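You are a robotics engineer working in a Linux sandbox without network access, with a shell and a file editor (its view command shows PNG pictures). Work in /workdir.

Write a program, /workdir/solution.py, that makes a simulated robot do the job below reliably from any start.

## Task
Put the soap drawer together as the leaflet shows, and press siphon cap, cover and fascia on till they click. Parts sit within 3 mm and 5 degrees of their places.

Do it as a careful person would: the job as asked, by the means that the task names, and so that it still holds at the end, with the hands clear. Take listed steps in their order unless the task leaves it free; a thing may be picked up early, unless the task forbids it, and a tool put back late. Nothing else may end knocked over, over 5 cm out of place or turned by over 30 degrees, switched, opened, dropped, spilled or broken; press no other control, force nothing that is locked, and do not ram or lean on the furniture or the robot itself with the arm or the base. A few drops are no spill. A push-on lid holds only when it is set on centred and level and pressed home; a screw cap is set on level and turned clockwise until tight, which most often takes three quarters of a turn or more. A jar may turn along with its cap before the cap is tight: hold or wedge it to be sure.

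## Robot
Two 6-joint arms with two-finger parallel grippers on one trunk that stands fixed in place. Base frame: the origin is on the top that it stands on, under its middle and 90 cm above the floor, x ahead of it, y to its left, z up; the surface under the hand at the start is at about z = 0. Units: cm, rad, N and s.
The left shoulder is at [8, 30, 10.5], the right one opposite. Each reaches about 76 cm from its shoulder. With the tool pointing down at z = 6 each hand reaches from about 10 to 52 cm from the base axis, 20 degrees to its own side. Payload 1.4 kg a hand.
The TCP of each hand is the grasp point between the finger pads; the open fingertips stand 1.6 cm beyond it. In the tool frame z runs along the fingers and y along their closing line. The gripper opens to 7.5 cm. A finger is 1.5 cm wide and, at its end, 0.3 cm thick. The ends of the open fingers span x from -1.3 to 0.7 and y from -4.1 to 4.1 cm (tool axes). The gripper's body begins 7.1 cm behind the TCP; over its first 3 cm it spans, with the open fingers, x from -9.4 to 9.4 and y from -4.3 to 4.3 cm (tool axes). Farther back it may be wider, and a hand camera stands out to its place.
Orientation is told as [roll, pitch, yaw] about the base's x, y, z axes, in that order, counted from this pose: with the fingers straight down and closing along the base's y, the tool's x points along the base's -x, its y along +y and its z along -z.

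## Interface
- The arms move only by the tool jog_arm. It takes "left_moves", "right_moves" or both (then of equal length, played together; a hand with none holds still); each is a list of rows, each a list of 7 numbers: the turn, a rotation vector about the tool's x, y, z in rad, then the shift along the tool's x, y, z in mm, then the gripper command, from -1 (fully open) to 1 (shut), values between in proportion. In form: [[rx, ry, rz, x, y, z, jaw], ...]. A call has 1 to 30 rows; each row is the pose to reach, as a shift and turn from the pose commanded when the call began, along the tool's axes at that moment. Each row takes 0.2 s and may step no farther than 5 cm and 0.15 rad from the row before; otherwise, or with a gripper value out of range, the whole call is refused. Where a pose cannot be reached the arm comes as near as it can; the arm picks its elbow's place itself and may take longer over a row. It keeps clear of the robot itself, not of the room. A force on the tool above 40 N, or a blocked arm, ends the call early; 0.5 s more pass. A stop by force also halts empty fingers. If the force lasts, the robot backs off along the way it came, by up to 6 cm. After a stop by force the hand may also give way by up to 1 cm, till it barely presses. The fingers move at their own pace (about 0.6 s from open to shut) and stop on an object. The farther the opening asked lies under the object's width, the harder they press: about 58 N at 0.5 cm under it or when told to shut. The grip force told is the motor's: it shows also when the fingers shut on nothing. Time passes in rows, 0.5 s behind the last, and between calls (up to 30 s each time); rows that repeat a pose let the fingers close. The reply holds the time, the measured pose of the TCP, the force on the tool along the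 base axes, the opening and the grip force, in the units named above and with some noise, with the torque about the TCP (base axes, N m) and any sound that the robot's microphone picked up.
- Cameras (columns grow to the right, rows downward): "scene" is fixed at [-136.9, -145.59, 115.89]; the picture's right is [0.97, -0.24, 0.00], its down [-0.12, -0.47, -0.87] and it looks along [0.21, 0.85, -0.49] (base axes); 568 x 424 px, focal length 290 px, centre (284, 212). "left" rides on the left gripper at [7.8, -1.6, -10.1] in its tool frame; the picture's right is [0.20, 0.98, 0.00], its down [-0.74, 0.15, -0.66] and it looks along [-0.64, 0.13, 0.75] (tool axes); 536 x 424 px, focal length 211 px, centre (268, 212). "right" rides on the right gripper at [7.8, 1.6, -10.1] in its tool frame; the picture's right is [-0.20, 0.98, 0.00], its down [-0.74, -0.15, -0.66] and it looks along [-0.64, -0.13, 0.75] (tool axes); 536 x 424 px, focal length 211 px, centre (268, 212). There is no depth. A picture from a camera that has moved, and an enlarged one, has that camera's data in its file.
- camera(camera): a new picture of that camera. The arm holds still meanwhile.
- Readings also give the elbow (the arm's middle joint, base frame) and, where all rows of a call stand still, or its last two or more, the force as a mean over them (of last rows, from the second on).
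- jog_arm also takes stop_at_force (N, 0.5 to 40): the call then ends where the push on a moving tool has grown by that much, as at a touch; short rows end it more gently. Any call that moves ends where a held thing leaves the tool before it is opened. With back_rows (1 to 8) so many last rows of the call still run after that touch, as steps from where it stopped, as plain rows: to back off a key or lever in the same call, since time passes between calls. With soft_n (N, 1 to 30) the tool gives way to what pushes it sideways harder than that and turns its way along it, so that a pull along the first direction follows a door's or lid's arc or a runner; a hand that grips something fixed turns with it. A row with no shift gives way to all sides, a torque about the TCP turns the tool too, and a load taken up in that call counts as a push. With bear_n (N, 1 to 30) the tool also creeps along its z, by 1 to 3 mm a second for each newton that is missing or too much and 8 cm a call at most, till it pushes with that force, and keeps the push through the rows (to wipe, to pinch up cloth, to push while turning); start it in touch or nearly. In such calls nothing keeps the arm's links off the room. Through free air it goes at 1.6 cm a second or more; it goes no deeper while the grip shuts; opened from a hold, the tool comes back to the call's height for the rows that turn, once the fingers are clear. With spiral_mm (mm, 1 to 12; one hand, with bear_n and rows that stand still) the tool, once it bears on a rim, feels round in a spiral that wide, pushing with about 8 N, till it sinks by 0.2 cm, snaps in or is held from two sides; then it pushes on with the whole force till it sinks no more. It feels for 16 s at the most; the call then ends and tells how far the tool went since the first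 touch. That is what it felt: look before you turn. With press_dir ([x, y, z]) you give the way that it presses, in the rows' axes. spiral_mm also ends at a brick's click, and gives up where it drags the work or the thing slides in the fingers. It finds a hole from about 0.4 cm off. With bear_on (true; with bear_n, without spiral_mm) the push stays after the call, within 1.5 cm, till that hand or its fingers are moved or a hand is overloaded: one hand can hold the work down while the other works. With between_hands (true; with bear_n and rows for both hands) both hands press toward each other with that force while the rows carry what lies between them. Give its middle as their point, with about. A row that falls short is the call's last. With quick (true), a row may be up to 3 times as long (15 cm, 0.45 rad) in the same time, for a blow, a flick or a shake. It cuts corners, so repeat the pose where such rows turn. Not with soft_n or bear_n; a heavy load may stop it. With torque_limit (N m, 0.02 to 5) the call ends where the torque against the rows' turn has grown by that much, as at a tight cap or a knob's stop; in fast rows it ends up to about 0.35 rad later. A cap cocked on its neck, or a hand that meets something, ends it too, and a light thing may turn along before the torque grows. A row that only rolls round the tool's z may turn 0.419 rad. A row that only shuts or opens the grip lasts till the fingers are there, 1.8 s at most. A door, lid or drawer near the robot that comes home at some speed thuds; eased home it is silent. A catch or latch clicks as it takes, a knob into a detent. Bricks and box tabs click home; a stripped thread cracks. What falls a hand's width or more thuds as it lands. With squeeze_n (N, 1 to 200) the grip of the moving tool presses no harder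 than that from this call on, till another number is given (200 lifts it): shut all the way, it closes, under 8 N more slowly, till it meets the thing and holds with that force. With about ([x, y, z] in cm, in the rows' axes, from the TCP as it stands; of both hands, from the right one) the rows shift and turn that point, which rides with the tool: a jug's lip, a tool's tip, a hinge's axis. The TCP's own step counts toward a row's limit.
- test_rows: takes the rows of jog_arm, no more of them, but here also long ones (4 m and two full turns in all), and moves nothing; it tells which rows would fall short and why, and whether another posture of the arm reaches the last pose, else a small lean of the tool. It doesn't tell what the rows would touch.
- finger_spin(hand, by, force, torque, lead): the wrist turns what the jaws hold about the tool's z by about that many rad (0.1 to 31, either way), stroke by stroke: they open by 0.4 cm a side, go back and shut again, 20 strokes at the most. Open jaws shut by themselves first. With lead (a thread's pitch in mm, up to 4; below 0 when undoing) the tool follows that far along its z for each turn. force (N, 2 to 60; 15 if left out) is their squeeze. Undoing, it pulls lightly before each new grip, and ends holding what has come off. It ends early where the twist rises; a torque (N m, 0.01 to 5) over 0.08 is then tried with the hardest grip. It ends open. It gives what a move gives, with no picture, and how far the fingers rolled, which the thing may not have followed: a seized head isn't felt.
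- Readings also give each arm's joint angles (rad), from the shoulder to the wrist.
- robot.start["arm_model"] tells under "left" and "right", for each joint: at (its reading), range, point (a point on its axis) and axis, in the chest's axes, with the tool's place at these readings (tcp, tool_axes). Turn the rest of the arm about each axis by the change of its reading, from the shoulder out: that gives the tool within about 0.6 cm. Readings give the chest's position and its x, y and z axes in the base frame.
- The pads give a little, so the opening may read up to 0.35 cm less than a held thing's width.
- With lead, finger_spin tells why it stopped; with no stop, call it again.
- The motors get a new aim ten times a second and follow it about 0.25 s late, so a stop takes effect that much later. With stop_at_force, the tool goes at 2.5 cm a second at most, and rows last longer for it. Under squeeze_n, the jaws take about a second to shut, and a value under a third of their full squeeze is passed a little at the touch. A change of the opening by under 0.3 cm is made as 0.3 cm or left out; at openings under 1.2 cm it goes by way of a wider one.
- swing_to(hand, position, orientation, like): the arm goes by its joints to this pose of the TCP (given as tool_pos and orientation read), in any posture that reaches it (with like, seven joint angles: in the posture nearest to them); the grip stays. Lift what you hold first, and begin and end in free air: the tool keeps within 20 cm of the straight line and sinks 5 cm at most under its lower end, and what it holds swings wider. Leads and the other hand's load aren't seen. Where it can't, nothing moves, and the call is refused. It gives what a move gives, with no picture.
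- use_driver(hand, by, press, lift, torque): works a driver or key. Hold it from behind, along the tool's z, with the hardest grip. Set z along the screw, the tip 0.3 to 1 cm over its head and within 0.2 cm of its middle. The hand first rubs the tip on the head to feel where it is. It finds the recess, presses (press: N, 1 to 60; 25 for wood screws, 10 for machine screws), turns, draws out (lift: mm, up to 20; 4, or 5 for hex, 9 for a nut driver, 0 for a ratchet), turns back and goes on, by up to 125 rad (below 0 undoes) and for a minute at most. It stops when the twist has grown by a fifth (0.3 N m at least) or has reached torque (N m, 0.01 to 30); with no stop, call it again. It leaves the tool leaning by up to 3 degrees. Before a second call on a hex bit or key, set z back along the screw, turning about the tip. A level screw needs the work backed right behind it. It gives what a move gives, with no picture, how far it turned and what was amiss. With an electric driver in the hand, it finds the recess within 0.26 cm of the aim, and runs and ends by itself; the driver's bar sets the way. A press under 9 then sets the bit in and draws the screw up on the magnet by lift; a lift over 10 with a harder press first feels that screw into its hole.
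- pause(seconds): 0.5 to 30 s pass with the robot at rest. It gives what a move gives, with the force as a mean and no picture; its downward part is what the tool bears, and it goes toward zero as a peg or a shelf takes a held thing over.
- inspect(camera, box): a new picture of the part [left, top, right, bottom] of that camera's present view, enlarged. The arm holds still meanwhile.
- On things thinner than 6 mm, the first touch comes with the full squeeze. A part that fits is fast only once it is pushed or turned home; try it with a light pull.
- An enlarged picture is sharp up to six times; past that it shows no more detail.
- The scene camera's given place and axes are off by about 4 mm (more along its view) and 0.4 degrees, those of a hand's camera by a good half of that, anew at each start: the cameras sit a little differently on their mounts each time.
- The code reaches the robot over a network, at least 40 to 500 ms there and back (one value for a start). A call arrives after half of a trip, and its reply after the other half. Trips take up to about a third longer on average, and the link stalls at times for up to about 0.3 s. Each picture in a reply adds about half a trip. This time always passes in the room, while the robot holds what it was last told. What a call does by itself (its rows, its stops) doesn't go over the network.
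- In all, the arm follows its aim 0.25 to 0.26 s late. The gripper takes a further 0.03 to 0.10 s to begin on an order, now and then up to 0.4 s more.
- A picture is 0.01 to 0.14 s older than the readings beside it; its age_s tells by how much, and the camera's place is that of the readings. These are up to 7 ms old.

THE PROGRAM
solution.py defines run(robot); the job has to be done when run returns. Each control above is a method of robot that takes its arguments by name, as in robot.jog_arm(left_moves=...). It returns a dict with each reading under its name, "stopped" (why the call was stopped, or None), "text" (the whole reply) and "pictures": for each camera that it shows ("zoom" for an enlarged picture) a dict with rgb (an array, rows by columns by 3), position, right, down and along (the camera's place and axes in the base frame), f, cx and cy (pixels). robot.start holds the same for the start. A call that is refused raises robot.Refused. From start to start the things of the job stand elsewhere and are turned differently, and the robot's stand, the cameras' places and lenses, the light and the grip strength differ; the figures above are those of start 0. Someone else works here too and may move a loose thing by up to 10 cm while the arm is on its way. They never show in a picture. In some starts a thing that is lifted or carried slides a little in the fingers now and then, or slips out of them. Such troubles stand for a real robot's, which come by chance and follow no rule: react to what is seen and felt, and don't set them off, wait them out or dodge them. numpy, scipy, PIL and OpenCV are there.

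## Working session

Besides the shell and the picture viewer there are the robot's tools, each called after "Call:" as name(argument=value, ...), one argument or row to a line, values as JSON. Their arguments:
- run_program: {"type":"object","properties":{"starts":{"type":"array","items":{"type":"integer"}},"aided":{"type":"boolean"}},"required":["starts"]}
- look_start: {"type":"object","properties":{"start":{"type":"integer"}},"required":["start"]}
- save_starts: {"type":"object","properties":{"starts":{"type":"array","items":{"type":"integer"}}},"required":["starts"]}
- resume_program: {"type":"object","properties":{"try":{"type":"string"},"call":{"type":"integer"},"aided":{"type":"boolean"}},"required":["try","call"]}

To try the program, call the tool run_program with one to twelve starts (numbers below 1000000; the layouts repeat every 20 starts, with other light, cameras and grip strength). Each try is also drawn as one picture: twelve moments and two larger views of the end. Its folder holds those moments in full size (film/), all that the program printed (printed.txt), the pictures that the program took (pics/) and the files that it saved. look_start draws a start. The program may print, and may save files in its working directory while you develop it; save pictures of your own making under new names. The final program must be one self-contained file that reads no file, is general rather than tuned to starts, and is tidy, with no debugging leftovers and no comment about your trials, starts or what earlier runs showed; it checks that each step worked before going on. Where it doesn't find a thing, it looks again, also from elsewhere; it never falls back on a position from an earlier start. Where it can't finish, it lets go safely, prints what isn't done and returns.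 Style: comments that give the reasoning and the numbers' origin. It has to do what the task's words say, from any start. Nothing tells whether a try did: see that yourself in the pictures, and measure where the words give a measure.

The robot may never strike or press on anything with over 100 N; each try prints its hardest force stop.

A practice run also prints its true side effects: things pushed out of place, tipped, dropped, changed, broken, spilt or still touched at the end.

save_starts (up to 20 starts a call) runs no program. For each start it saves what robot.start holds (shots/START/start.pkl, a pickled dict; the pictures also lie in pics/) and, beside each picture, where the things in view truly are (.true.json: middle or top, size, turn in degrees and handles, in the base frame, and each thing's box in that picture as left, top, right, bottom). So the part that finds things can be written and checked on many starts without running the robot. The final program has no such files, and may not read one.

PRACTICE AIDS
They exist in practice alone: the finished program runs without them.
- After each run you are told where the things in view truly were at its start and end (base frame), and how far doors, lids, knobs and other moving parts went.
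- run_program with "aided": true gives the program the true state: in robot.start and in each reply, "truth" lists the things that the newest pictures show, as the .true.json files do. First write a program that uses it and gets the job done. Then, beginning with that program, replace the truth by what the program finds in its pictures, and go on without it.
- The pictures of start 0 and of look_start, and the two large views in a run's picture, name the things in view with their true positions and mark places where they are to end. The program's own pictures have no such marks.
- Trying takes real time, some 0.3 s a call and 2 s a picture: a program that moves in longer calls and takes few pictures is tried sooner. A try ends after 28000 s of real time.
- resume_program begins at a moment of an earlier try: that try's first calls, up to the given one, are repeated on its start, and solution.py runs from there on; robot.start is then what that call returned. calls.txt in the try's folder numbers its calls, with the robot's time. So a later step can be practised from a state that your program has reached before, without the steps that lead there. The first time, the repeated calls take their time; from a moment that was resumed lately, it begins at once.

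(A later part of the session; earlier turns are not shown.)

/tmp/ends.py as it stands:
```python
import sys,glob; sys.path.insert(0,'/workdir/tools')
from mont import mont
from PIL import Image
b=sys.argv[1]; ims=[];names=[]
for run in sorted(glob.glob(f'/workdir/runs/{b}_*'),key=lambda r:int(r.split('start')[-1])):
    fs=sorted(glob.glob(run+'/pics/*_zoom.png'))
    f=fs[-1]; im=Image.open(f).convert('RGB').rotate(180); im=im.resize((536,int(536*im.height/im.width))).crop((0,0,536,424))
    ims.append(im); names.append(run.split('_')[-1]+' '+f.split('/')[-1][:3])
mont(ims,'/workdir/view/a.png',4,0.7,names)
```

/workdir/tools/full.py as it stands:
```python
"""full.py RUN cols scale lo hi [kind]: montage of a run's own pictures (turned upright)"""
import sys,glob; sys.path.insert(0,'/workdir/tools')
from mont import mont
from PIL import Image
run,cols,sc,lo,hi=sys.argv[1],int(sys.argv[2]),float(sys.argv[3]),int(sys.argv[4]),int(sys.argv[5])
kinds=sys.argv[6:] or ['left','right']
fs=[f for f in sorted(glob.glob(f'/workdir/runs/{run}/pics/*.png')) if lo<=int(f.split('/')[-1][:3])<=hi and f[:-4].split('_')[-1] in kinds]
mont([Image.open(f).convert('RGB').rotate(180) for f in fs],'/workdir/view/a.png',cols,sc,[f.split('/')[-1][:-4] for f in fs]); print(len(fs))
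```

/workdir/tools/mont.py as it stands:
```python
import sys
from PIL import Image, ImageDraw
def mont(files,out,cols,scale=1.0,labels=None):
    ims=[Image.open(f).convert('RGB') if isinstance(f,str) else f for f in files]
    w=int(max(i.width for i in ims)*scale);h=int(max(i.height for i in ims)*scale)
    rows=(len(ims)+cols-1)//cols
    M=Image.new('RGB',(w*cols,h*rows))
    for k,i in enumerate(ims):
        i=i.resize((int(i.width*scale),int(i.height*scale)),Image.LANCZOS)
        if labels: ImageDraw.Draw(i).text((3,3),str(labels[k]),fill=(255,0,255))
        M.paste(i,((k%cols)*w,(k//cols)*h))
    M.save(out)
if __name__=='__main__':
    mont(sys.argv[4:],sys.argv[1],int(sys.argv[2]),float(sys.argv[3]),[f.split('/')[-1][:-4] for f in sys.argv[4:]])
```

View /workdir/view/ends.png

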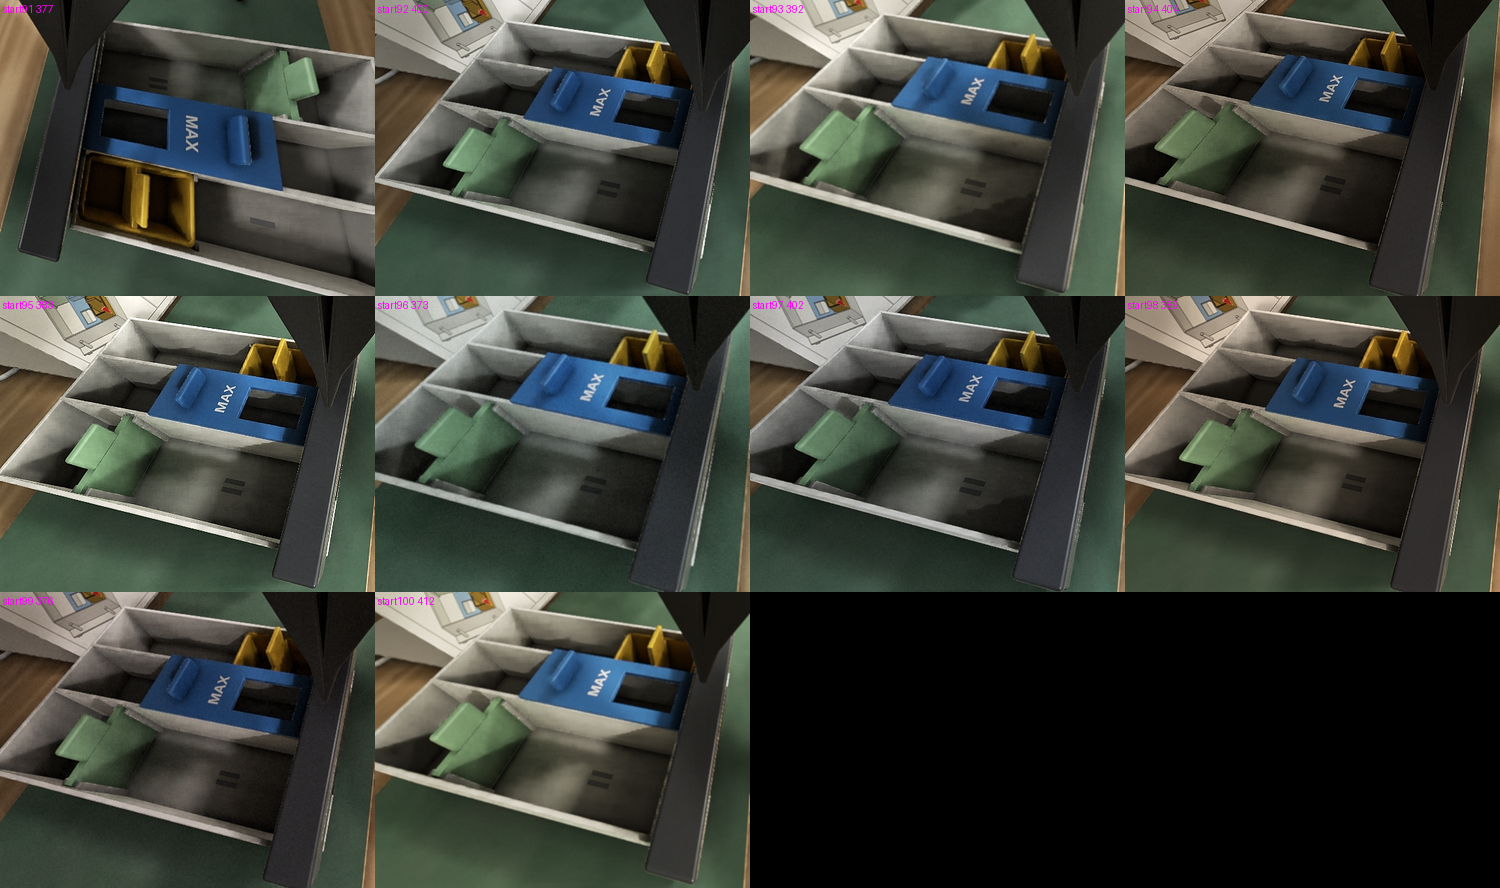

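View /workdir/view/s94.png

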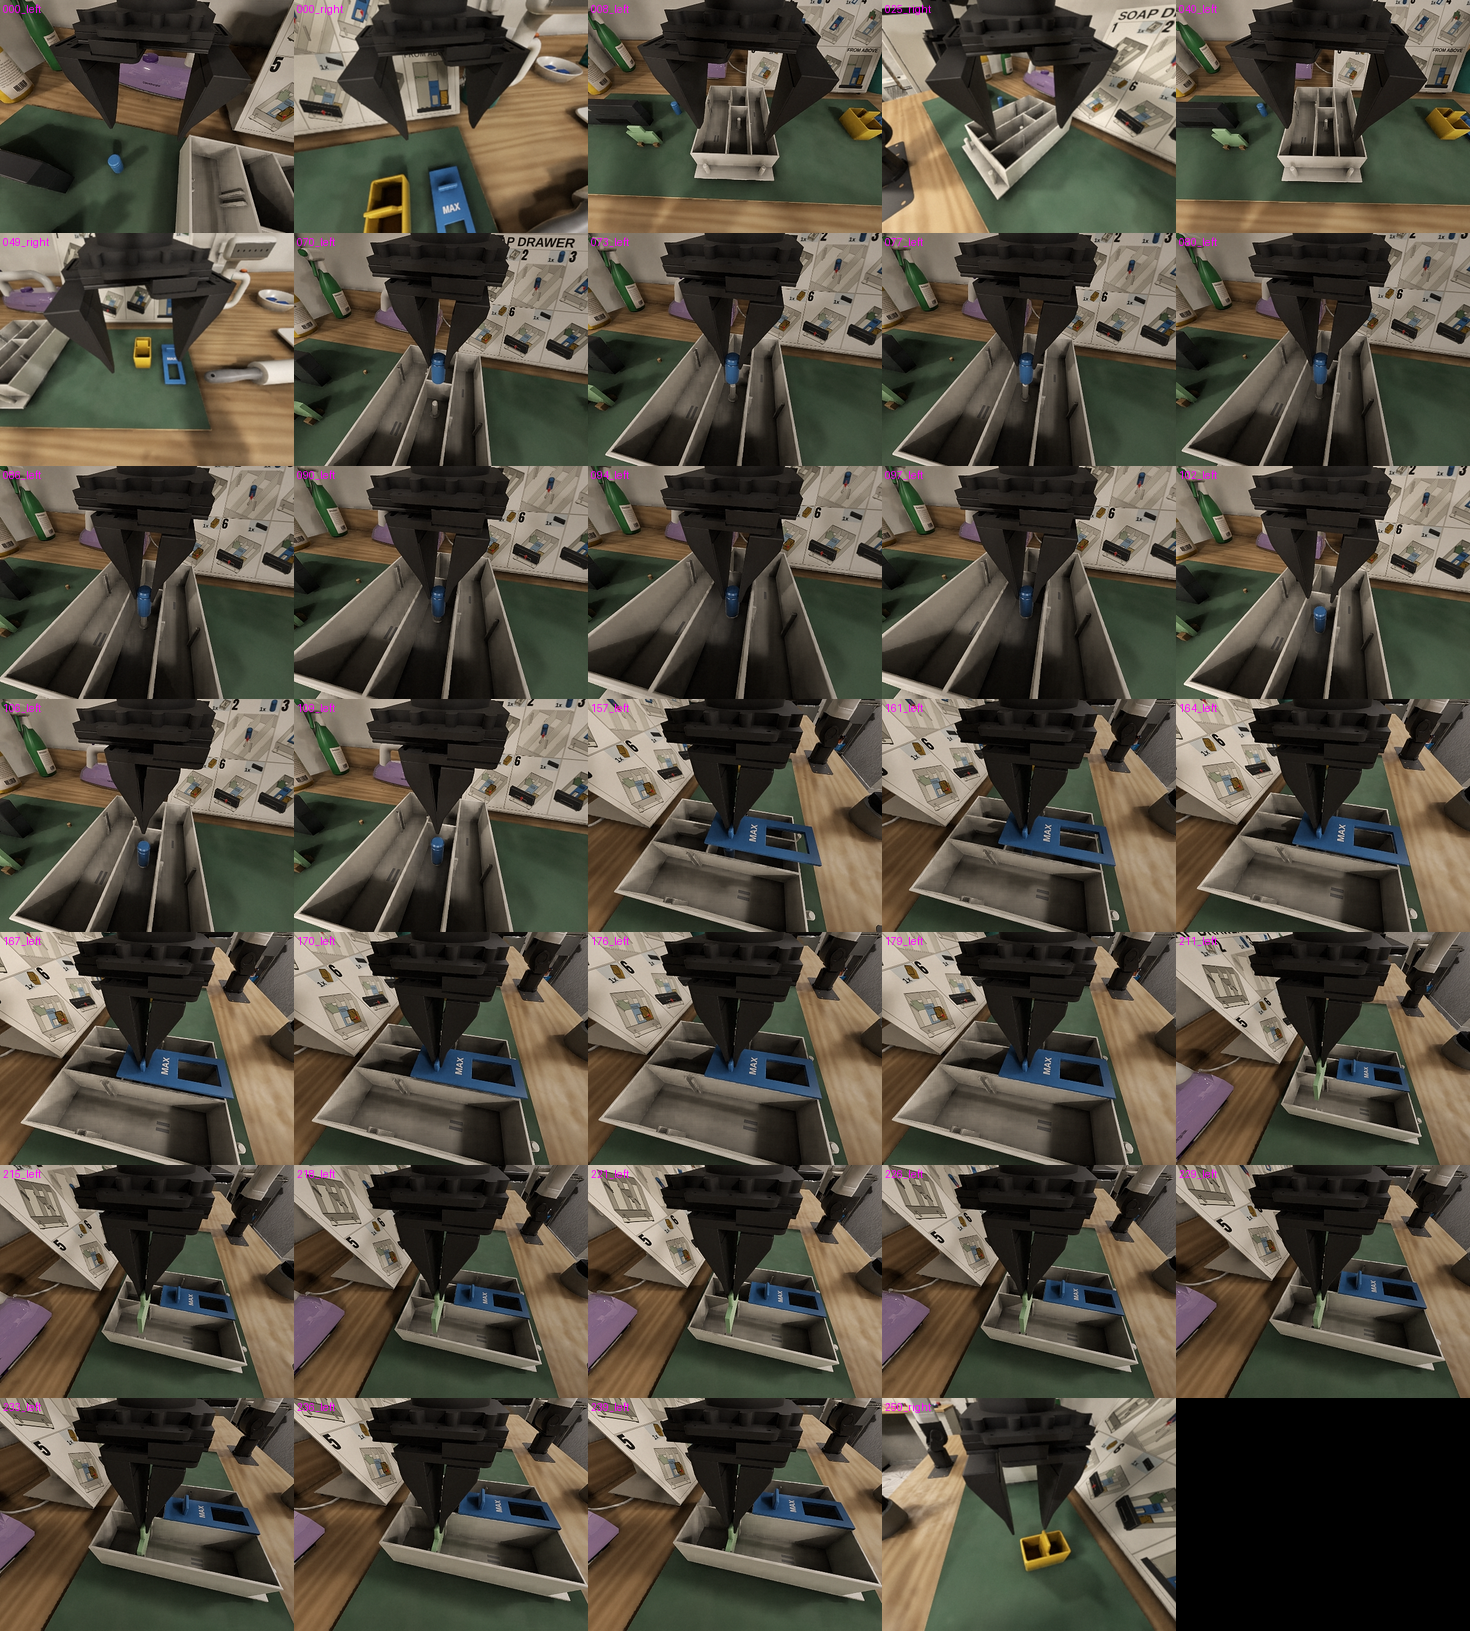

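```bash
cd /workdir && python3 tools/full.py 038_start94 4 0.6 244 272 left right zoom; md5sum solution.py
```

```text
12
650e0326f9bb80e14d08ce2b5ec703be  solution.py
```

View /workdir/view/a.png

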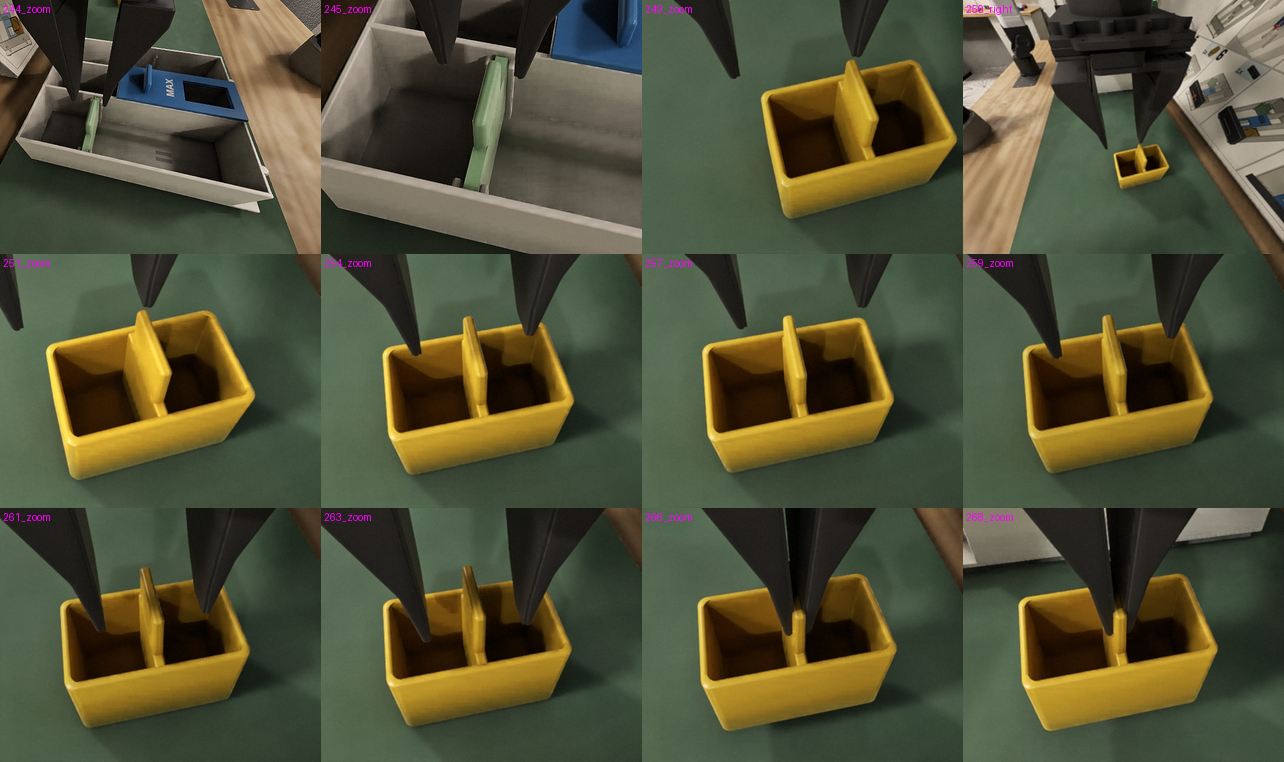

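Call:
run_program(
  starts=[101,102,103,104,105,106,107,108,109,110],
)

```text
start 101: the program ran to its end; ended at 479 s after 345 calls; force stops 0; side effects: none; picture: runs/039_start101/film.png
truly, at the start (base frame, cm): soap drawer tub middle [31.4, 16.7, 4.1], turned -92.0 degrees; liquid gate middle [28.5, 36.9, 4.3], turned -92.0 degrees; bleach insert middle [32.3, -14.4, 4.2], turned -92.0 degrees; siphon cap middle [38.4, 33.4, 2.9], turned -92.0 degrees; softener cover middle [30.0, -21.8, 2.2], turned -92.0 degrees; drawer fascia middle [35.0, 48.1, 4.6], turned -92.0 degrees; green project board middle [31.6, 16.7, 1.1], turned -92.0 degrees; steamer switch middle [55.0, -30.7, 5.6], turned to -0.0 degrees (shut 0.0, open 50.0); garment steamer middle [52.2, -40.4, 11.8], turned -90.0 degrees; steamer lid middle [55.0, -36.7, 15.5], turned to -0.0 degrees (shut 0.0, open 95.0); iron heat dial middle [62.5, 33.5, 7.9], turned to 0.0 degrees (shut 0.0, open 270.0); leaflet middle [59.0, -7.8, 13.7], turned -90.0 degrees; iron middle [62.5, 35.0, 7.6], turned -90.0 degrees; lint roller middle [27.0, -40.0, 2.6], turned -85.0 degrees; steam button middle [55.0, -45.2, 15.2], slid to -0.0 (shut 0.0, open 0.3); garment steamer cord middle [68.1, -43.5, 3.8]
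truly, at the end (base frame, cm): soap drawer tub middle [31.5, 16.7, 4.1], turned -92.0 degrees; liquid gate middle [36.9, 20.9, 5.6], turned -92.0 degrees; bleach insert middle [26.4, 11.7, 5.5], turned -92.0 degrees; softener cover middle [28.7, 16.1, 8.0], turned -93.0 degrees; drawer fascia middle [21.5, 17.1, 5.9], turned -93.0 degrees; lint roller middle [27.0, -40.0, 2.6], turned -85.0 degrees; clothes brush middle [31.0, 66.0, 1.8], turned -176.0 degrees; garment steamer middle [52.2, -40.4, 11.8], turned -90.0 degrees; steamer lid middle [55.0, -36.7, 15.5], turned to -0.0 degrees (shut 0.0, open 95.0); green project board middle [31.7, 16.7, 1.1], turned -92.0 degrees; steamer switch middle [55.0, -30.7, 5.6], turned to -0.0 degrees (shut 0.0, open 50.0); starch spray bottle middle [48.9, 66.0, 11.6], turned -170.0 degrees; kitchen scale middle [33.0, -66.0, 0.9], turned -90.0 degrees; iron middle [62.5, 35.0, 7.6], turned -90.0 degrees; leaflet middle [59.0, -7.8, 13.7], turned -90.0 degrees
truly, parts that move: steamer switch turns from 0 (shut) to 50 (open) degrees: -0 at the start, -0 to -0 on the way, -0 at the end; steamer lid turns from 0 (shut) to 95 (open) degrees: -0 at the start, -0 to -0 on the way, -0 at the end; iron heat dial turns from 0 (shut) to 270 (open) degrees: 0 at the start, 0 to 0 on the way, 0 at the end; steam button slides from 0 (shut) to 3 (open) mm: -0 at the start, -0 to -0 on the way, -0 at the end; stain remover trigger turns from 0 (shut) to 20 (open) degrees: -0 at the start, -0 to -0 on the way, -0 at the end; starch trigger turns from 0 (shut) to 20 (open) degrees: -0 at the start, -0 to -0 on the way, -0 at the end
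The drawer is together; cap, cover and fascia have clicked.

start 102: the program ran to its end; ended at 498 s after 370 calls; force stops 0; side effects: none; picture: runs/039_start102/film.png
truly, at the start (base frame, cm): soap drawer tub middle [34.3, 16.0, 4.1], turned -90.0 degrees; liquid gate middle [30.5, 36.0, 4.3], turned -90.0 degrees; bleach insert middle [36.5, -15.0, 4.2], turned -90.0 degrees; siphon cap middle [40.5, 33.0, 2.9], turned -90.0 degrees; softener cover middle [34.5, -22.5, 2.2], turned -90.0 degrees; drawer fascia middle [36.5, 47.5, 4.6], turned -90.0 degrees; green project board middle [34.5, 16.0, 1.1], turned -90.0 degrees; steamer switch middle [55.0, -30.7, 5.6], turned to -0.0 degrees (shut 0.0, open 50.0); garment steamer middle [52.2, -40.4, 11.8], turned -90.0 degrees; steamer lid middle [55.0, -36.7, 15.5], turned to -0.0 degrees (shut 0.0, open 95.0); iron heat dial middle [62.5, 33.5, 7.9], turned to 0.0 degrees (shut 0.0, open 270.0); leaflet middle [59.0, -7.8, 13.7], turned -90.0 degrees; iron middle [62.5, 35.0, 7.6], turned -90.0 degrees; lint roller middle [27.0, -40.0, 2.6], turned -85.0 degrees; steam button middle [55.0, -45.2, 15.2], slid to -0.0 (shut 0.0, open 0.3); garment steamer cord middle [68.1, -43.5, 3.8]
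truly, at the end (base frame, cm): soap drawer tub middle [34.3, 16.0, 4.1], turned -90.0 degrees; liquid gate middle [39.5, 20.4, 5.6], turned -90.0 degrees; bleach insert middle [29.4, 11.0, 5.5], turned -90.0 degrees; softener cover middle [31.5, 15.3, 8.0], turned -90.0 degrees; drawer fascia middle [24.3, 16.0, 5.9], turned -90.0 degrees; lint roller middle [27.0, -40.0, 2.6], turned -85.0 degrees; clothes brush middle [31.0, 66.0, 1.8], turned -176.0 degrees; garment steamer middle [52.2, -40.4, 11.8], turned -90.0 degrees; steamer lid middle [55.0, -36.7, 15.5], turned to -0.0 degrees (shut 0.0, open 95.0); steamer switch middle [55.0, -30.7, 5.6], turned to -0.0 degrees (shut 0.0, open 50.0); green project board middle [34.5, 16.0, 1.1], turned -90.0 degrees; starch spray bottle middle [48.9, 66.0, 11.6], turned -170.0 degrees; leaflet middle [59.0, -7.8, 13.7], turned -90.0 degrees; kitchen scale middle [33.0, -66.0, 0.9], turned -90.0 degrees; iron middle [62.5, 35.0, 7.6], turned -90.0 degrees
truly, parts that move: steamer switch turns from 0 (shut) to 50 (open) degrees: -0 at the start, -0 to -0 on the way, -0 at the end; steamer lid turns from 0 (shut) to 95 (open) degrees: -0 at the start, -0 to -0 on the way, -0 at the end; iron heat dial turns from 0 (shut) to 270 (open) degrees: 0 at the start, 0 to 0 on the way, 0 at the end; steam button slides from 0 (shut) to 3 (open) mm: -0 at the start, -0 to -0 on the way, -0 at the end; stain remover trigger turns from 0 (shut) to 20 (open) degrees: -0 at the start, -0 to -0 on the way, -0 at the end; starch trigger turns from 0 (shut) to 20 (open) degrees: -0 at the start, -0 to -0 on the way, -0 at the end
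Mishap: the bleach insert is not where it was.
The drawer is together; cap, cover and fascia have clicked.

start 103: the program ran to its end; ended at 438 s after 369 calls; force stops 0; side effects: none; picture: runs/039_start103/film.png
truly, at the start (base frame, cm): soap drawer tub middle [28.5, 16.9, 4.1], turned -90.0 degrees; liquid gate middle [24.6, 36.9, 4.3], turned -90.0 degrees; bleach insert middle [30.8, -14.1, 4.2], turned -90.0 degrees; siphon cap middle [34.7, 34.0, 2.9], turned -90.0 degrees; softener cover middle [28.8, -21.6, 2.2], turned -90.0 degrees; drawer fascia middle [30.6, 48.4, 4.6], turned -90.0 degrees; steamer switch middle [50.0, -30.7, 5.6], turned to -0.0 degrees (shut 0.0, open 50.0); steamer lid middle [50.0, -36.7, 15.5], turned to -0.0 degrees (shut 0.0, open 95.0); garment steamer middle [47.2, -40.4, 11.8], turned -90.0 degrees; leaflet middle [54.0, -7.8, 13.7], turned -90.0 degrees; clothes brush middle [26.0, 66.0, 1.8], turned -176.0 degrees; starch trigger middle [40.4, 65.4, 18.1], turned to -0.0 degrees (shut 0.0, open 20.0); starch spray bottle middle [43.9, 66.0, 11.6], turned -170.0 degrees; lint roller middle [22.0, -40.0, 2.6], turned -85.0 degrees; green project board middle [28.7, 16.9, 1.1], turned -90.0 degrees; garment steamer cord middle [63.1, -43.5, 3.8]
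truly, at the end (base frame, cm): soap drawer tub middle [28.5, 17.0, 4.1], turned -90.0 degrees; liquid gate middle [33.7, 21.4, 5.6], turned -90.0 degrees; bleach insert middle [23.6, 11.9, 5.5], turned -90.0 degrees; softener cover middle [25.7, 16.2, 8.0], turned -90.0 degrees; drawer fascia middle [18.5, 16.9, 5.9], turned -89.0 degrees; lint roller middle [22.0, -40.0, 2.6], turned -85.0 degrees; garment steamer middle [47.2, -40.4, 11.8], turned -90.0 degrees; steamer lid middle [50.0, -36.7, 15.5], turned to -0.0 degrees (shut 0.0, open 95.0); steamer switch middle [50.0, -30.7, 5.6], turned to -0.0 degrees (shut 0.0, open 50.0); clothes brush middle [26.0, 66.0, 1.8], turned -176.0 degrees; starch spray bottle middle [43.9, 66.0, 11.6], turned -170.0 degrees; green project board middle [28.7, 16.9, 1.1], turned -90.0 degrees; iron middle [57.5, 35.0, 7.6], turned -90.0 degrees; leaflet middle [54.0, -7.8, 13.7], turned -90.0 degrees; kitchen scale middle [28.0, -66.0, 0.9], turned -90.0 degrees; stain remover spray bottle middle [59.9, 66.0, 11.6], turned -160.0 degrees
truly, parts that move: steamer switch turns from 0 (shut) to 50 (open) degrees: -0 at the start, -0 to -0 on the way, -0 at the end; steamer lid turns from 0 (shut) to 95 (open) degrees: -0 at the start, -0 to -0 on the way, -0 at the end; starch trigger turns from 0 (shut) to 20 (open) degrees: -0 at the start, -0 to -0 on the way, -0 at the end; iron heat dial turns from 0 (shut) to 270 (open) degrees: 0 at the start, 0 to 0 on the way, 0 at the end; steam button slides from 0 (shut) to 3 (open) mm: -0 at the start, -0 to -0 on the way, -0 at the end; stain remover trigger turns from 0 (shut) to 20 (open) degrees: -0 at the start, -0 to -0 on the way, -0 at the end
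The drawer is together; cap, cover and fascia have clicked.

start 104: the program ran to its end; ended at 483 s after 358 calls; force stops 0; side effects: none; picture: runs/039_start104/film.png
truly, at the start (base frame, cm): soap drawer tub middle [34.3, 16.0, 4.1], turned -90.0 degrees; liquid gate middle [30.5, 36.0, 4.3], turned -90.0 degrees; bleach insert middle [36.5, -15.0, 4.2], turned -90.0 degrees; siphon cap middle [40.5, 33.0, 2.9], turned -90.0 degrees; softener cover middle [34.5, -22.5, 2.2], turned -90.0 degrees; drawer fascia middle [36.5, 47.5, 4.6], turned -90.0 degrees; green project board middle [34.5, 16.0, 1.1], turned -90.0 degrees; steamer switch middle [55.0, -30.7, 5.6], turned to -0.0 degrees (shut 0.0, open 50.0); garment steamer middle [52.2, -40.4, 11.8], turned -90.0 degrees; steamer lid middle [55.0, -36.7, 15.5], turned to -0.0 degrees (shut 0.0, open 95.0); iron heat dial middle [62.5, 33.5, 7.9], turned to 0.0 degrees (shut 0.0, open 270.0); leaflet middle [59.0, -7.8, 13.7], turned -90.0 degrees; iron middle [62.5, 35.0, 7.6], turned -90.0 degrees; lint roller middle [27.0, -40.0, 2.6], turned -85.0 degrees; steam button middle [55.0, -45.2, 15.2], slid to -0.0 (shut 0.0, open 0.3); garment steamer cord middle [68.1, -43.5, 3.8]
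truly, at the end (base frame, cm): soap drawer tub middle [34.4, 16.0, 4.1], turned -90.0 degrees; liquid gate middle [39.5, 20.4, 5.6], turned -90.0 degrees; bleach insert middle [29.4, 10.9, 5.5], turned -90.0 degrees; softener cover middle [31.6, 15.3, 8.0], turned -90.0 degrees; drawer fascia middle [24.3, 16.0, 5.9], turned -90.0 degrees; lint roller middle [27.0, -40.0, 2.6], turned -85.0 degrees; clothes brush middle [31.0, 66.0, 1.8], turned -176.0 degrees; garment steamer middle [52.2, -40.4, 11.8], turned -90.0 degrees; steamer lid middle [55.0, -36.7, 15.5], turned to -0.0 degrees (shut 0.0, open 95.0); steamer switch middle [55.0, -30.7, 5.6], turned to -0.0 degrees (shut 0.0, open 50.0); green project board middle [34.5, 16.0, 1.1], turned -90.0 degrees; starch spray bottle middle [48.9, 66.0, 11.6], turned -170.0 degrees; kitchen scale middle [33.0, -66.0, 0.9], turned -90.0 degrees; leaflet middle [59.0, -7.8, 13.7], turned -90.0 degrees; iron middle [62.5, 35.0, 7.6], turned -90.0 degrees
truly, parts that move: steamer switch turns from 0 (shut) to 50 (open) degrees: -0 at the start, -0 to -0 on the way, -0 at the end; steamer lid turns from 0 (shut) to 95 (open) degrees: -0 at the start, -0 to -0 on the way, -0 at the end; iron heat dial turns from 0 (shut) to 270 (open) degrees: 0 at the start, 0 to 0 on the way, 0 at the end; steam button slides from 0 (shut) to 3 (open) mm: -0 at the start, -0 to -0 on the way, -0 at the end; stain remover trigger turns from 0 (shut) to 20 (open) degrees: -0 at the start, -0 to -0 on the way, -0 at the end; starch trigger turns from 0 (shut) to 20 (open) degrees: -0 at the start, -0 to -0 on the way, -0 at the end
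Mishap: the softener cover is not where it was.
The drawer is together; cap, cover and fascia have clicked.

start 105: the program ran to its end; ended at 388 s after 331 calls; force stops 0; side effects: none; picture: runs/039_start105/film.png
truly, at the start (base frame, cm): soap drawer tub middle [33.4, 17.1, 4.1], turned -90.0 degrees; liquid gate middle [29.7, 37.1, 4.3], turned -90.0 degrees; bleach insert middle [35.4, -14.0, 4.2], turned -90.0 degrees; siphon cap middle [39.7, 34.0, 2.9], turned -90.0 degrees; softener cover middle [33.4, -21.4, 2.2], turned -90.0 degrees; drawer fascia middle [35.7, 48.5, 4.6], turned -90.0 degrees; green project board middle [33.6, 17.1, 1.1], turned -90.0 degrees; steamer switch middle [55.0, -30.7, 5.6], turned to -0.0 degrees (shut 0.0, open 50.0); garment steamer middle [52.2, -40.4, 11.8], turned -90.0 degrees; steamer lid middle [55.0, -36.7, 15.5], turned to -0.0 degrees (shut 0.0, open 95.0); iron heat dial middle [62.5, 33.5, 7.9], turned to 0.0 degrees (shut 0.0, open 270.0); leaflet middle [59.0, -7.8, 13.7], turned -90.0 degrees; iron middle [62.5, 35.0, 7.6], turned -90.0 degrees; lint roller middle [27.0, -40.0, 2.6], turned -85.0 degrees; garment steamer cord middle [68.1, -43.5, 3.8]; starch spray bottle middle [48.9, 66.0, 11.6], turned -170.0 degrees
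truly, at the end (base frame, cm): soap drawer tub middle [33.4, 17.0, 4.1], turned -90.0 degrees; liquid gate middle [38.6, 21.4, 5.6], turned -90.0 degrees; bleach insert middle [28.4, 11.9, 5.5], turned -91.0 degrees; softener cover middle [30.6, 16.3, 8.0], turned -90.0 degrees; drawer fascia middle [23.3, 17.1, 5.9], turned -90.0 degrees; lint roller middle [27.0, -40.0, 2.6], turned -85.0 degrees; clothes brush middle [31.0, 66.0, 1.8], turned -176.0 degrees; garment steamer middle [52.2, -40.4, 11.8], turned -90.0 degrees; steamer lid middle [55.0, -36.7, 15.5], turned to -0.0 degrees (shut 0.0, open 95.0); steamer switch middle [55.0, -30.7, 5.6], turned to -0.0 degrees (shut 0.0, open 50.0); green project board middle [33.6, 17.1, 1.1], turned -90.0 degrees; starch spray bottle middle [48.9, 66.0, 11.6], turned -170.0 degrees; leaflet middle [59.0, -7.8, 13.7], turned -90.0 degrees; iron middle [62.5, 35.0, 7.6], turned -90.0 degrees; kitchen scale middle [33.0, -66.0, 0.9], turned -90.0 degrees; garment steamer cord middle [68.1, -43.5, 3.8]
truly, parts that move: steamer switch turns from 0 (shut) to 50 (open) degrees: -0 at the start, -0 to -0 on the way, -0 at the end; steamer lid turns from 0 (shut) to 95 (open) degrees: -0 at the start, -0 to -0 on the way, -0 at the end; iron heat dial turns from 0 (shut) to 270 (open) degrees: 0 at the start, 0 to 0 on the way, 0 at the end; stain remover trigger turns from 0 (shut) to 20 (open) degrees: -0 at the start, -0 to -0 on the way, -0 at the end; steam button slides from 0 (shut) to 3 (open) mm: -0 at the start, -0 to -0 on the way, -0 at the end; starch trigger turns from 0 (shut) to 20 (open) degrees: -0 at the start, -0 to -0 on the way, -0 at the end
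The drawer is together; cap, cover and fascia have clicked.

start 106: the program ran to its end; ended at 504 s after 337 calls; force stops 0; side effects: none; picture: runs/039_start106/film.png
truly, at the start (base frame, cm): soap drawer tub middle [33.1, 16.5, 4.1], turned -91.0 degrees; liquid gate middle [29.8, 36.6, 4.3], turned -91.0 degrees; bleach insert middle [34.5, -14.5, 4.2], turned -91.0 degrees; siphon cap middle [39.7, 33.4, 2.9], turned -91.0 degrees; softener cover middle [32.3, -22.0, 2.2], turned -91.0 degrees; drawer fascia middle [36.0, 48.0, 4.6], turned -91.0 degrees; green project board middle [33.3, 16.5, 1.1], turned -91.0 degrees; steamer switch middle [55.0, -30.7, 5.6], turned to -0.0 degrees (shut 0.0, open 50.0); garment steamer middle [52.2, -40.4, 11.8], turned -90.0 degrees; steamer lid middle [55.0, -36.7, 15.5], turned to -0.0 degrees (shut 0.0, open 95.0); iron heat dial middle [62.5, 33.5, 7.9], turned to 0.0 degrees (shut 0.0, open 270.0); leaflet middle [59.0, -7.8, 13.7], turned -90.0 degrees; iron middle [62.5, 35.0, 7.6], turned -90.0 degrees; lint roller middle [27.0, -40.0, 2.6], turned -85.0 degrees; steam button middle [55.0, -45.2, 15.2], slid to -0.0 (shut 0.0, open 0.3); garment steamer cord middle [68.1, -43.5, 3.8]
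truly, at the end (base frame, cm): soap drawer tub middle [33.1, 16.6, 4.1], turned -92.0 degrees; liquid gate middle [38.3, 20.8, 5.6], turned -91.0 degrees; bleach insert middle [28.1, 11.6, 5.5], turned -92.0 degrees; softener cover middle [30.2, 15.9, 8.0], turned -92.0 degrees; drawer fascia middle [23.0, 16.8, 5.9], turned -91.0 degrees; lint roller middle [27.0, -40.0, 2.6], turned -85.0 degrees; clothes brush middle [31.0, 66.0, 1.8], turned -176.0 degrees; garment steamer middle [52.2, -40.4, 11.8], turned -90.0 degrees; steamer lid middle [55.0, -36.7, 15.5], turned to -0.0 degrees (shut 0.0, open 95.0); steamer switch middle [55.0, -30.7, 5.6], turned to -0.0 degrees (shut 0.0, open 50.0); green project board middle [33.3, 16.5, 1.1], turned -91.0 degrees; starch spray bottle middle [48.9, 66.0, 11.6], turned -170.0 degrees; leaflet middle [59.0, -7.8, 13.7], turned -90.0 degrees; iron middle [62.5, 35.0, 7.6], turned -90.0 degrees; kitchen scale middle [33.0, -66.0, 0.9], turned -90.0 degrees
truly, parts that move: steamer switch turns from 0 (shut) to 50 (open) degrees: -0 at the start, -0 to -0 on the way, -0 at the end; steamer lid turns from 0 (shut) to 95 (open) degrees: -0 at the start, -0 to -0 on the way, -0 at the end; iron heat dial turns from 0 (shut) to 270 (open) degrees: 0 at the start, 0 to 0 on the way, 0 at the end; steam button slides from 0 (shut) to 3 (open) mm: -0 at the start, -0 to -0 on the way, -0 at the end; stain remover trigger turns from 0 (shut) to 20 (open) degrees: -0 at the start, -0 to -0 on the way, -0 at the end; starch trigger turns from 0 (shut) to 20 (open) degrees: -0 at the start, -0 to -0 on the way, -0 at the end
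The drawer is together; cap, cover and fascia have clicked.

start 107: the program ran to its end; ended at 479 s after 371 calls; force stops 0; side effects: none; picture: runs/039_start107/film.png
truly, at the start (base frame, cm): soap drawer tub middle [34.3, 16.0, 4.1], turned -90.0 degrees; liquid gate middle [30.5, 36.0, 4.3], turned -90.0 degrees; bleach insert middle [36.5, -15.0, 4.2], turned -90.0 degrees; siphon cap middle [40.5, 33.0, 2.9], turned -90.0 degrees; softener cover middle [34.5, -22.5, 2.2], turned -90.0 degrees; drawer fascia middle [36.5, 47.5, 4.6], turned -90.0 degrees; green project board middle [34.5, 16.0, 1.1], turned -90.0 degrees; steamer switch middle [55.0, -30.7, 5.6], turned to -0.0 degrees (shut 0.0, open 50.0); garment steamer middle [52.2, -40.4, 11.8], turned -90.0 degrees; steamer lid middle [55.0, -36.7, 15.5], turned to -0.0 degrees (shut 0.0, open 95.0); iron heat dial middle [62.5, 33.5, 7.9], turned to 0.0 degrees (shut 0.0, open 270.0); leaflet middle [59.0, -7.8, 13.7], turned -90.0 degrees; iron middle [62.5, 35.0, 7.6], turned -90.0 degrees; lint roller middle [27.0, -40.0, 2.6], turned -85.0 degrees; steam button middle [55.0, -45.2, 15.2], slid to -0.0 (shut 0.0, open 0.3); garment steamer cord middle [68.1, -43.5, 3.8]
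truly, at the end (base frame, cm): soap drawer tub middle [34.4, 16.0, 4.1], turned -90.0 degrees; liquid gate middle [39.5, 20.4, 5.6], turned -90.0 degrees; bleach insert middle [29.4, 10.9, 5.5], turned -90.0 degrees; softener cover middle [31.6, 15.3, 8.0], turned -90.0 degrees; drawer fascia middle [24.3, 16.0, 5.9], turned -90.0 degrees; lint roller middle [27.0, -40.0, 2.6], turned -85.0 degrees; clothes brush middle [31.0, 66.0, 1.8], turned -176.0 degrees; garment steamer middle [52.2, -40.4, 11.8], turned -90.0 degrees; steamer lid middle [55.0, -36.7, 15.5], turned to -0.0 degrees (shut 0.0, open 95.0); steamer switch middle [55.0, -30.7, 5.6], turned to -0.0 degrees (shut 0.0, open 50.0); green project board middle [34.5, 16.0, 1.1], turned -90.0 degrees; starch spray bottle middle [48.9, 66.0, 11.6], turned -170.0 degrees; kitchen scale middle [33.0, -66.0, 0.9], turned -90.0 degrees; leaflet middle [59.0, -7.8, 13.7], turned -90.0 degrees; iron middle [62.5, 35.0, 7.6], turned -90.0 degrees
truly, parts that move: steamer switch turns from 0 (shut) to 50 (open) degrees: -0 at the start, -0 to -0 on the way, -0 at the end; steamer lid turns from 0 (shut) to 95 (open) degrees: -0 at the start, -0 to -0 on the way, -0 at the end; iron heat dial turns from 0 (shut) to 270 (open) degrees: 0 at the start, 0 to 0 on the way, 0 at the end; steam button slides from 0 (shut) to 3 (open) mm: -0 at the start, -0 to -0 on the way, -0 at the end; stain remover trigger turns from 0 (shut) to 20 (open) degrees: -0 at the start, -0 to -0 on the way, -0 at the end; starch trigger turns from 0 (shut) to 20 (open) degrees: -0 at the start, -0 to -0 on the way, -0 at the end
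Mishap: the bleach insert is not where it was.
The drawer is together; cap, cover and fascia have clicked.

start 108: the program ran to its end; ended at 471 s after 334 calls; force stops 0; side effects: none; picture: runs/039_start108/film.png
truly, at the start (base frame, cm): soap drawer tub middle [33.3, 16.9, 4.1], turned -90.0 degrees; liquid gate middle [29.6, 36.9, 4.3], turned -90.0 degrees; bleach insert middle [35.2, -14.1, 4.2], turned -90.0 degrees; siphon cap middle [39.6, 33.8, 2.9], turned -90.0 degrees; softener cover middle [33.2, -21.6, 2.2], turned -90.0 degrees; drawer fascia middle [35.7, 48.3, 4.6], turned -90.0 degrees; green project board middle [33.5, 16.9, 1.1], turned -90.0 degrees; steamer switch middle [55.0, -30.7, 5.6], turned to -0.0 degrees (shut 0.0, open 50.0); garment steamer middle [52.2, -40.4, 11.8], turned -90.0 degrees; steamer lid middle [55.0, -36.7, 15.5], turned to -0.0 degrees (shut 0.0, open 95.0); iron heat dial middle [62.5, 33.5, 7.9], turned to 0.0 degrees (shut 0.0, open 270.0); leaflet middle [59.0, -7.8, 13.7], turned -90.0 degrees; iron middle [62.5, 35.0, 7.6], turned -90.0 degrees; lint roller middle [27.0, -40.0, 2.6], turned -85.0 degrees; steam button middle [55.0, -45.2, 15.2], slid to -0.0 (shut 0.0, open 0.3); starch spray bottle middle [48.9, 66.0, 11.6], turned -170.0 degrees
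truly, at the end (base frame, cm): soap drawer tub middle [33.2, 16.9, 4.1], turned -90.0 degrees; liquid gate middle [38.5, 21.3, 5.6], turned -90.0 degrees; bleach insert middle [28.2, 11.9, 5.5], turned -90.0 degrees; softener cover middle [30.4, 16.2, 8.0], turned -91.0 degrees; drawer fascia middle [23.2, 17.0, 5.9], turned -90.0 degrees; lint roller middle [27.0, -40.0, 2.6], turned -85.0 degrees; clothes brush middle [31.0, 66.0, 1.8], turned -176.0 degrees; garment steamer middle [52.2, -40.4, 11.8], turned -90.0 degrees; steamer lid middle [55.0, -36.7, 15.5], turned to -0.0 degrees (shut 0.0, open 95.0); steamer switch middle [55.0, -30.7, 5.6], turned to -0.0 degrees (shut 0.0, open 50.0); green project board middle [33.5, 16.9, 1.1], turned -90.0 degrees; starch spray bottle middle [48.9, 66.0, 11.6], turned -170.0 degrees; leaflet middle [59.0, -7.8, 13.7], turned -90.0 degrees; iron middle [62.5, 35.0, 7.6], turned -90.0 degrees; kitchen scale middle [33.0, -66.0, 0.9], turned -90.0 degrees
truly, parts that move: steamer switch turns from 0 (shut) to 50 (open) degrees: -0 at the start, -0 to -0 on the way, -0 at the end; steamer lid turns from 0 (shut) to 95 (open) degrees: -0 at the start, -0 to -0 on the way, -0 at the end; iron heat dial turns from 0 (shut) to 270 (open) degrees: 0 at the start, 0 to 0 on the way, 0 at the end; steam button slides from 0 (shut) to 3 (open) mm: -0 at the start, -0 to -0 on the way, -0 at the end; starch trigger turns from 0 (shut) to 20 (open) degrees: -0 at the start, -0 to -0 on the way, -0 at the end; stain remover trigger turns from 0 (shut) to 20 (open) degrees: -0 at the start, -0 to -0 on the way, -0 at the end
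The drawer is together; cap, cover and fascia have clicked.

start 109: the program ran to its end; ended at 501 s after 371 calls; force stops 0; side effects: none; picture: runs/039_start109/film.png
truly, at the start (base frame, cm): soap drawer tub middle [32.5, 17.0, 4.1], turned -89.0 degrees; liquid gate middle [28.4, 36.9, 4.3], turned -89.0 degrees; bleach insert middle [35.3, -13.9, 4.2], turned -89.0 degrees; siphon cap middle [38.4, 34.1, 2.9], turned -89.0 degrees; softener cover middle [33.4, -21.5, 2.2], turned -89.0 degrees; drawer fascia middle [34.2, 48.5, 4.6], turned -89.0 degrees; green project board middle [32.7, 17.0, 1.1], turned -89.0 degrees; steamer switch middle [55.0, -30.7, 5.6], turned to -0.0 degrees (shut 0.0, open 50.0); garment steamer middle [52.2, -40.4, 11.8], turned -90.0 degrees; steamer lid middle [55.0, -36.7, 15.5], turned to -0.0 degrees (shut 0.0, open 95.0); iron heat dial middle [62.5, 33.5, 7.9], turned to 0.0 degrees (shut 0.0, open 270.0); leaflet middle [59.0, -7.8, 13.7], turned -90.0 degrees; iron middle [62.5, 35.0, 7.6], turned -90.0 degrees; lint roller middle [27.0, -40.0, 2.6], turned -85.0 degrees; steam button middle [55.0, -45.2, 15.2], slid to -0.0 (shut 0.0, open 0.3); starch spray bottle middle [48.9, 66.0, 11.6], turned -170.0 degrees
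truly, at the end (base frame, cm): soap drawer tub middle [32.6, 17.0, 4.1], turned -89.0 degrees; liquid gate middle [37.6, 21.4, 5.6], turned -89.0 degrees; bleach insert middle [27.7, 11.9, 5.5], turned -89.0 degrees; softener cover middle [29.8, 16.3, 8.0], turned -89.0 degrees; drawer fascia middle [22.5, 16.8, 5.9], turned -89.0 degrees; lint roller middle [27.0, -40.0, 2.6], turned -85.0 degrees; clothes brush middle [31.0, 66.0, 1.8], turned -176.0 degrees; garment steamer middle [52.2, -40.4, 11.8], turned -90.0 degrees; steamer lid middle [55.0, -36.7, 15.5], turned to -0.0 degrees (shut 0.0, open 95.0); green project board middle [32.7, 17.0, 1.1], turned -89.0 degrees; steamer switch middle [55.0, -30.7, 5.6], turned to -0.0 degrees (shut 0.0, open 50.0); starch spray bottle middle [48.9, 66.0, 11.6], turned -170.0 degrees; kitchen scale middle [33.0, -66.0, 0.9], turned -90.0 degrees; iron middle [62.5, 35.0, 7.6], turned -90.0 degrees; leaflet middle [59.0, -7.8, 13.7], turned -90.0 degrees
truly, parts that move: steamer switch turns from 0 (shut) to 50 (open) degrees: -0 at the start, -0 to -0 on the way, -0 at the end; steamer lid turns from 0 (shut) to 95 (open) degrees: -0 at the start, -0 to -0 on the way, -0 at the end; iron heat dial turns from 0 (shut) to 270 (open) degrees: 0 at the start, 0 to 0 on the way, 0 at the end; steam button slides from 0 (shut) to 3 (open) mm: -0 at the start, -0 to -0 on the way, -0 at the end; stain remover trigger turns from 0 (shut) to 20 (open) degrees: -0 at the start, -0 to -0 on the way, -0 at the end; starch trigger turns from 0 (shut) to 20 (open) degrees: -0 at the start, -0 to -0 on the way, -0 at the end
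The drawer is together; cap, cover and fascia have clicked.

start 110: the program ran to its end; ended at 378 s after 344 calls; force stops 0; side effects: none; picture: runs/039_start110/film.png
truly, at the start (base frame, cm): soap drawer tub middle [34.3, 16.0, 4.1], turned -90.0 degrees; liquid gate middle [30.5, 36.0, 4.3], turned -90.0 degrees; bleach insert middle [36.5, -15.0, 4.2], turned -90.0 degrees; siphon cap middle [40.5, 33.0, 2.9], turned -90.0 degrees; softener cover middle [34.5, -22.5, 2.2], turned -90.0 degrees; drawer fascia middle [36.5, 47.5, 4.6], turned -90.0 degrees; green project board middle [34.5, 16.0, 1.1], turned -90.0 degrees; steamer switch middle [55.0, -30.7, 5.6], turned to -0.0 degrees (shut 0.0, open 50.0); garment steamer middle [52.2, -40.4, 11.8], turned -90.0 degrees; steamer lid middle [55.0, -36.7, 15.5], turned to -0.0 degrees (shut 0.0, open 95.0); iron heat dial middle [62.5, 33.5, 7.9], turned to 0.0 degrees (shut 0.0, open 270.0); leaflet middle [59.0, -7.8, 13.7], turned -90.0 degrees; iron middle [62.5, 35.0, 7.6], turned -90.0 degrees; lint roller middle [27.0, -40.0, 2.6], turned -85.0 degrees; steam button middle [55.0, -45.2, 15.2], slid to -0.0 (shut 0.0, open 0.3); garment steamer cord middle [68.1, -43.5, 3.8]
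truly, at the end (base frame, cm): soap drawer tub middle [34.4, 16.0, 4.1], turned -90.0 degrees; liquid gate middle [39.6, 20.4, 5.6], turned -90.0 degrees; bleach insert middle [29.5, 11.0, 5.5], turned -90.0 degrees; softener cover middle [31.6, 15.3, 8.0], turned -90.0 degrees; drawer fascia middle [24.3, 16.1, 5.9], turned -90.0 degrees; lint roller middle [27.0, -40.0, 2.6], turned -85.0 degrees; clothes brush middle [31.0, 66.0, 1.8], turned -176.0 degrees; garment steamer middle [52.2, -40.4, 11.8], turned -90.0 degrees; steamer lid middle [55.0, -36.7, 15.5], turned to -0.0 degrees (shut 0.0, open 95.0); steamer switch middle [55.0, -30.7, 5.6], turned to -0.0 degrees (shut 0.0, open 50.0); green project board middle [34.5, 16.0, 1.1], turned -90.0 degrees; starch spray bottle middle [48.9, 66.0, 11.6], turned -170.0 degrees; leaflet middle [59.0, -7.8, 13.7], turned -90.0 degrees; iron middle [62.5, 35.0, 7.6], turned -90.0 degrees; kitchen scale middle [33.0, -66.0, 0.9], turned -90.0 degrees
truly, parts that move: steamer switch turns from 0 (shut) to 50 (open) degrees: -0 at the start, -0 to -0 on the way, -0 at the end; steamer lid turns from 0 (shut) to 95 (open) degrees: -0 at the start, -0 to -0 on the way, -0 at the end; iron heat dial turns from 0 (shut) to 270 (open) degrees: 0 at the start, 0 to 0 on the way, 0 at the end; steam button slides from 0 (shut) to 3 (open) mm: -0 at the start, -0 to -0 on the way, -0 at the end; stain remover trigger turns from 0 (shut) to 20 (open) degrees: -0 at the start, -0 to -0 on the way, -0 at the end; starch trigger turns from 0 (shut) to 20 (open) degrees: -0 at the start, -0 to -0 on the way, -0 at the end
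Mishap: the bleach insert is not where it was.
The drawer is together; cap, cover and fascia have clicked.
```

```bash
cd /workdir && python3 /tmp/ends.py 039; cp view/a.png view/ends.png; for s in 102 104 107 110; do echo -n "$s: "; ls runs/039_start$s/pics | grep "right.png\|left.png" | tr '\n' ' ' | sed 's/.png//g; s/_left/L/g; s/_right/R/g'; echo; done
```

```text
102: 000L 000R 007L 024R 039L 045R 051L 072L 075L 079L 082L 085L 091L 095L 098L 102L 106L 111L 113L 162L 165L 169L 172L 177L 181L 214L 217L 220L 223L 228L 232L 235L 238L 241L 252R 293L 296L 299L 302L 305L 308L 313L 317L 320L 323L 326L 371L 374L 377L 380L 383L 388L 391L 395L 398L 
104: 000L 000R 007L 024R 039L 047R 053L 074L 077L 081L 084L 090L 093L 097L 100L 105L 112L 125R 168L 171L 174L 177L 183L 186L 219L 222L 225L 228L 231L 234L 240L 243L 246L 249L 253L 256L 300L 303L 307L 310L 315L 318L 321L 324L 328L 350L 353L 356L 360L 363L 366L 369L 374L 377L 380L 383L 
107: 000L 000R 007L 023R 038L 045R 051L 071L 075L 079L 082L 088L 091L 095L 098L 103L 107L 110L 159L 163L 166L 169L 172L 175L 179L 182L 187L 190L 224L 227L 230L 233L 238L 242L 245L 248L 251L 262R 303L 306L 309L 312L 315L 318L 321L 326L 330L 333L 336L 339L 361L 365L 368L 371L 374L 377L 380L 385L 389L 392L 395L 398L 
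110: 000L 000R 007L 023R 038L 046R 052L 072L 075L 078L 082L 085L 088L 094L 097L 101L 104L 109L 113L 115L 165L 168L 171L 174L 179L 183L 216L 219L 222L 225L 228L 233L 237L 240L 243L 246L 257R 296L 299L 302L 305L 311L 314L 317L 320L 323L 346L 349L 352L 355L 358L 361L 366L 370L 373L 376L 
```

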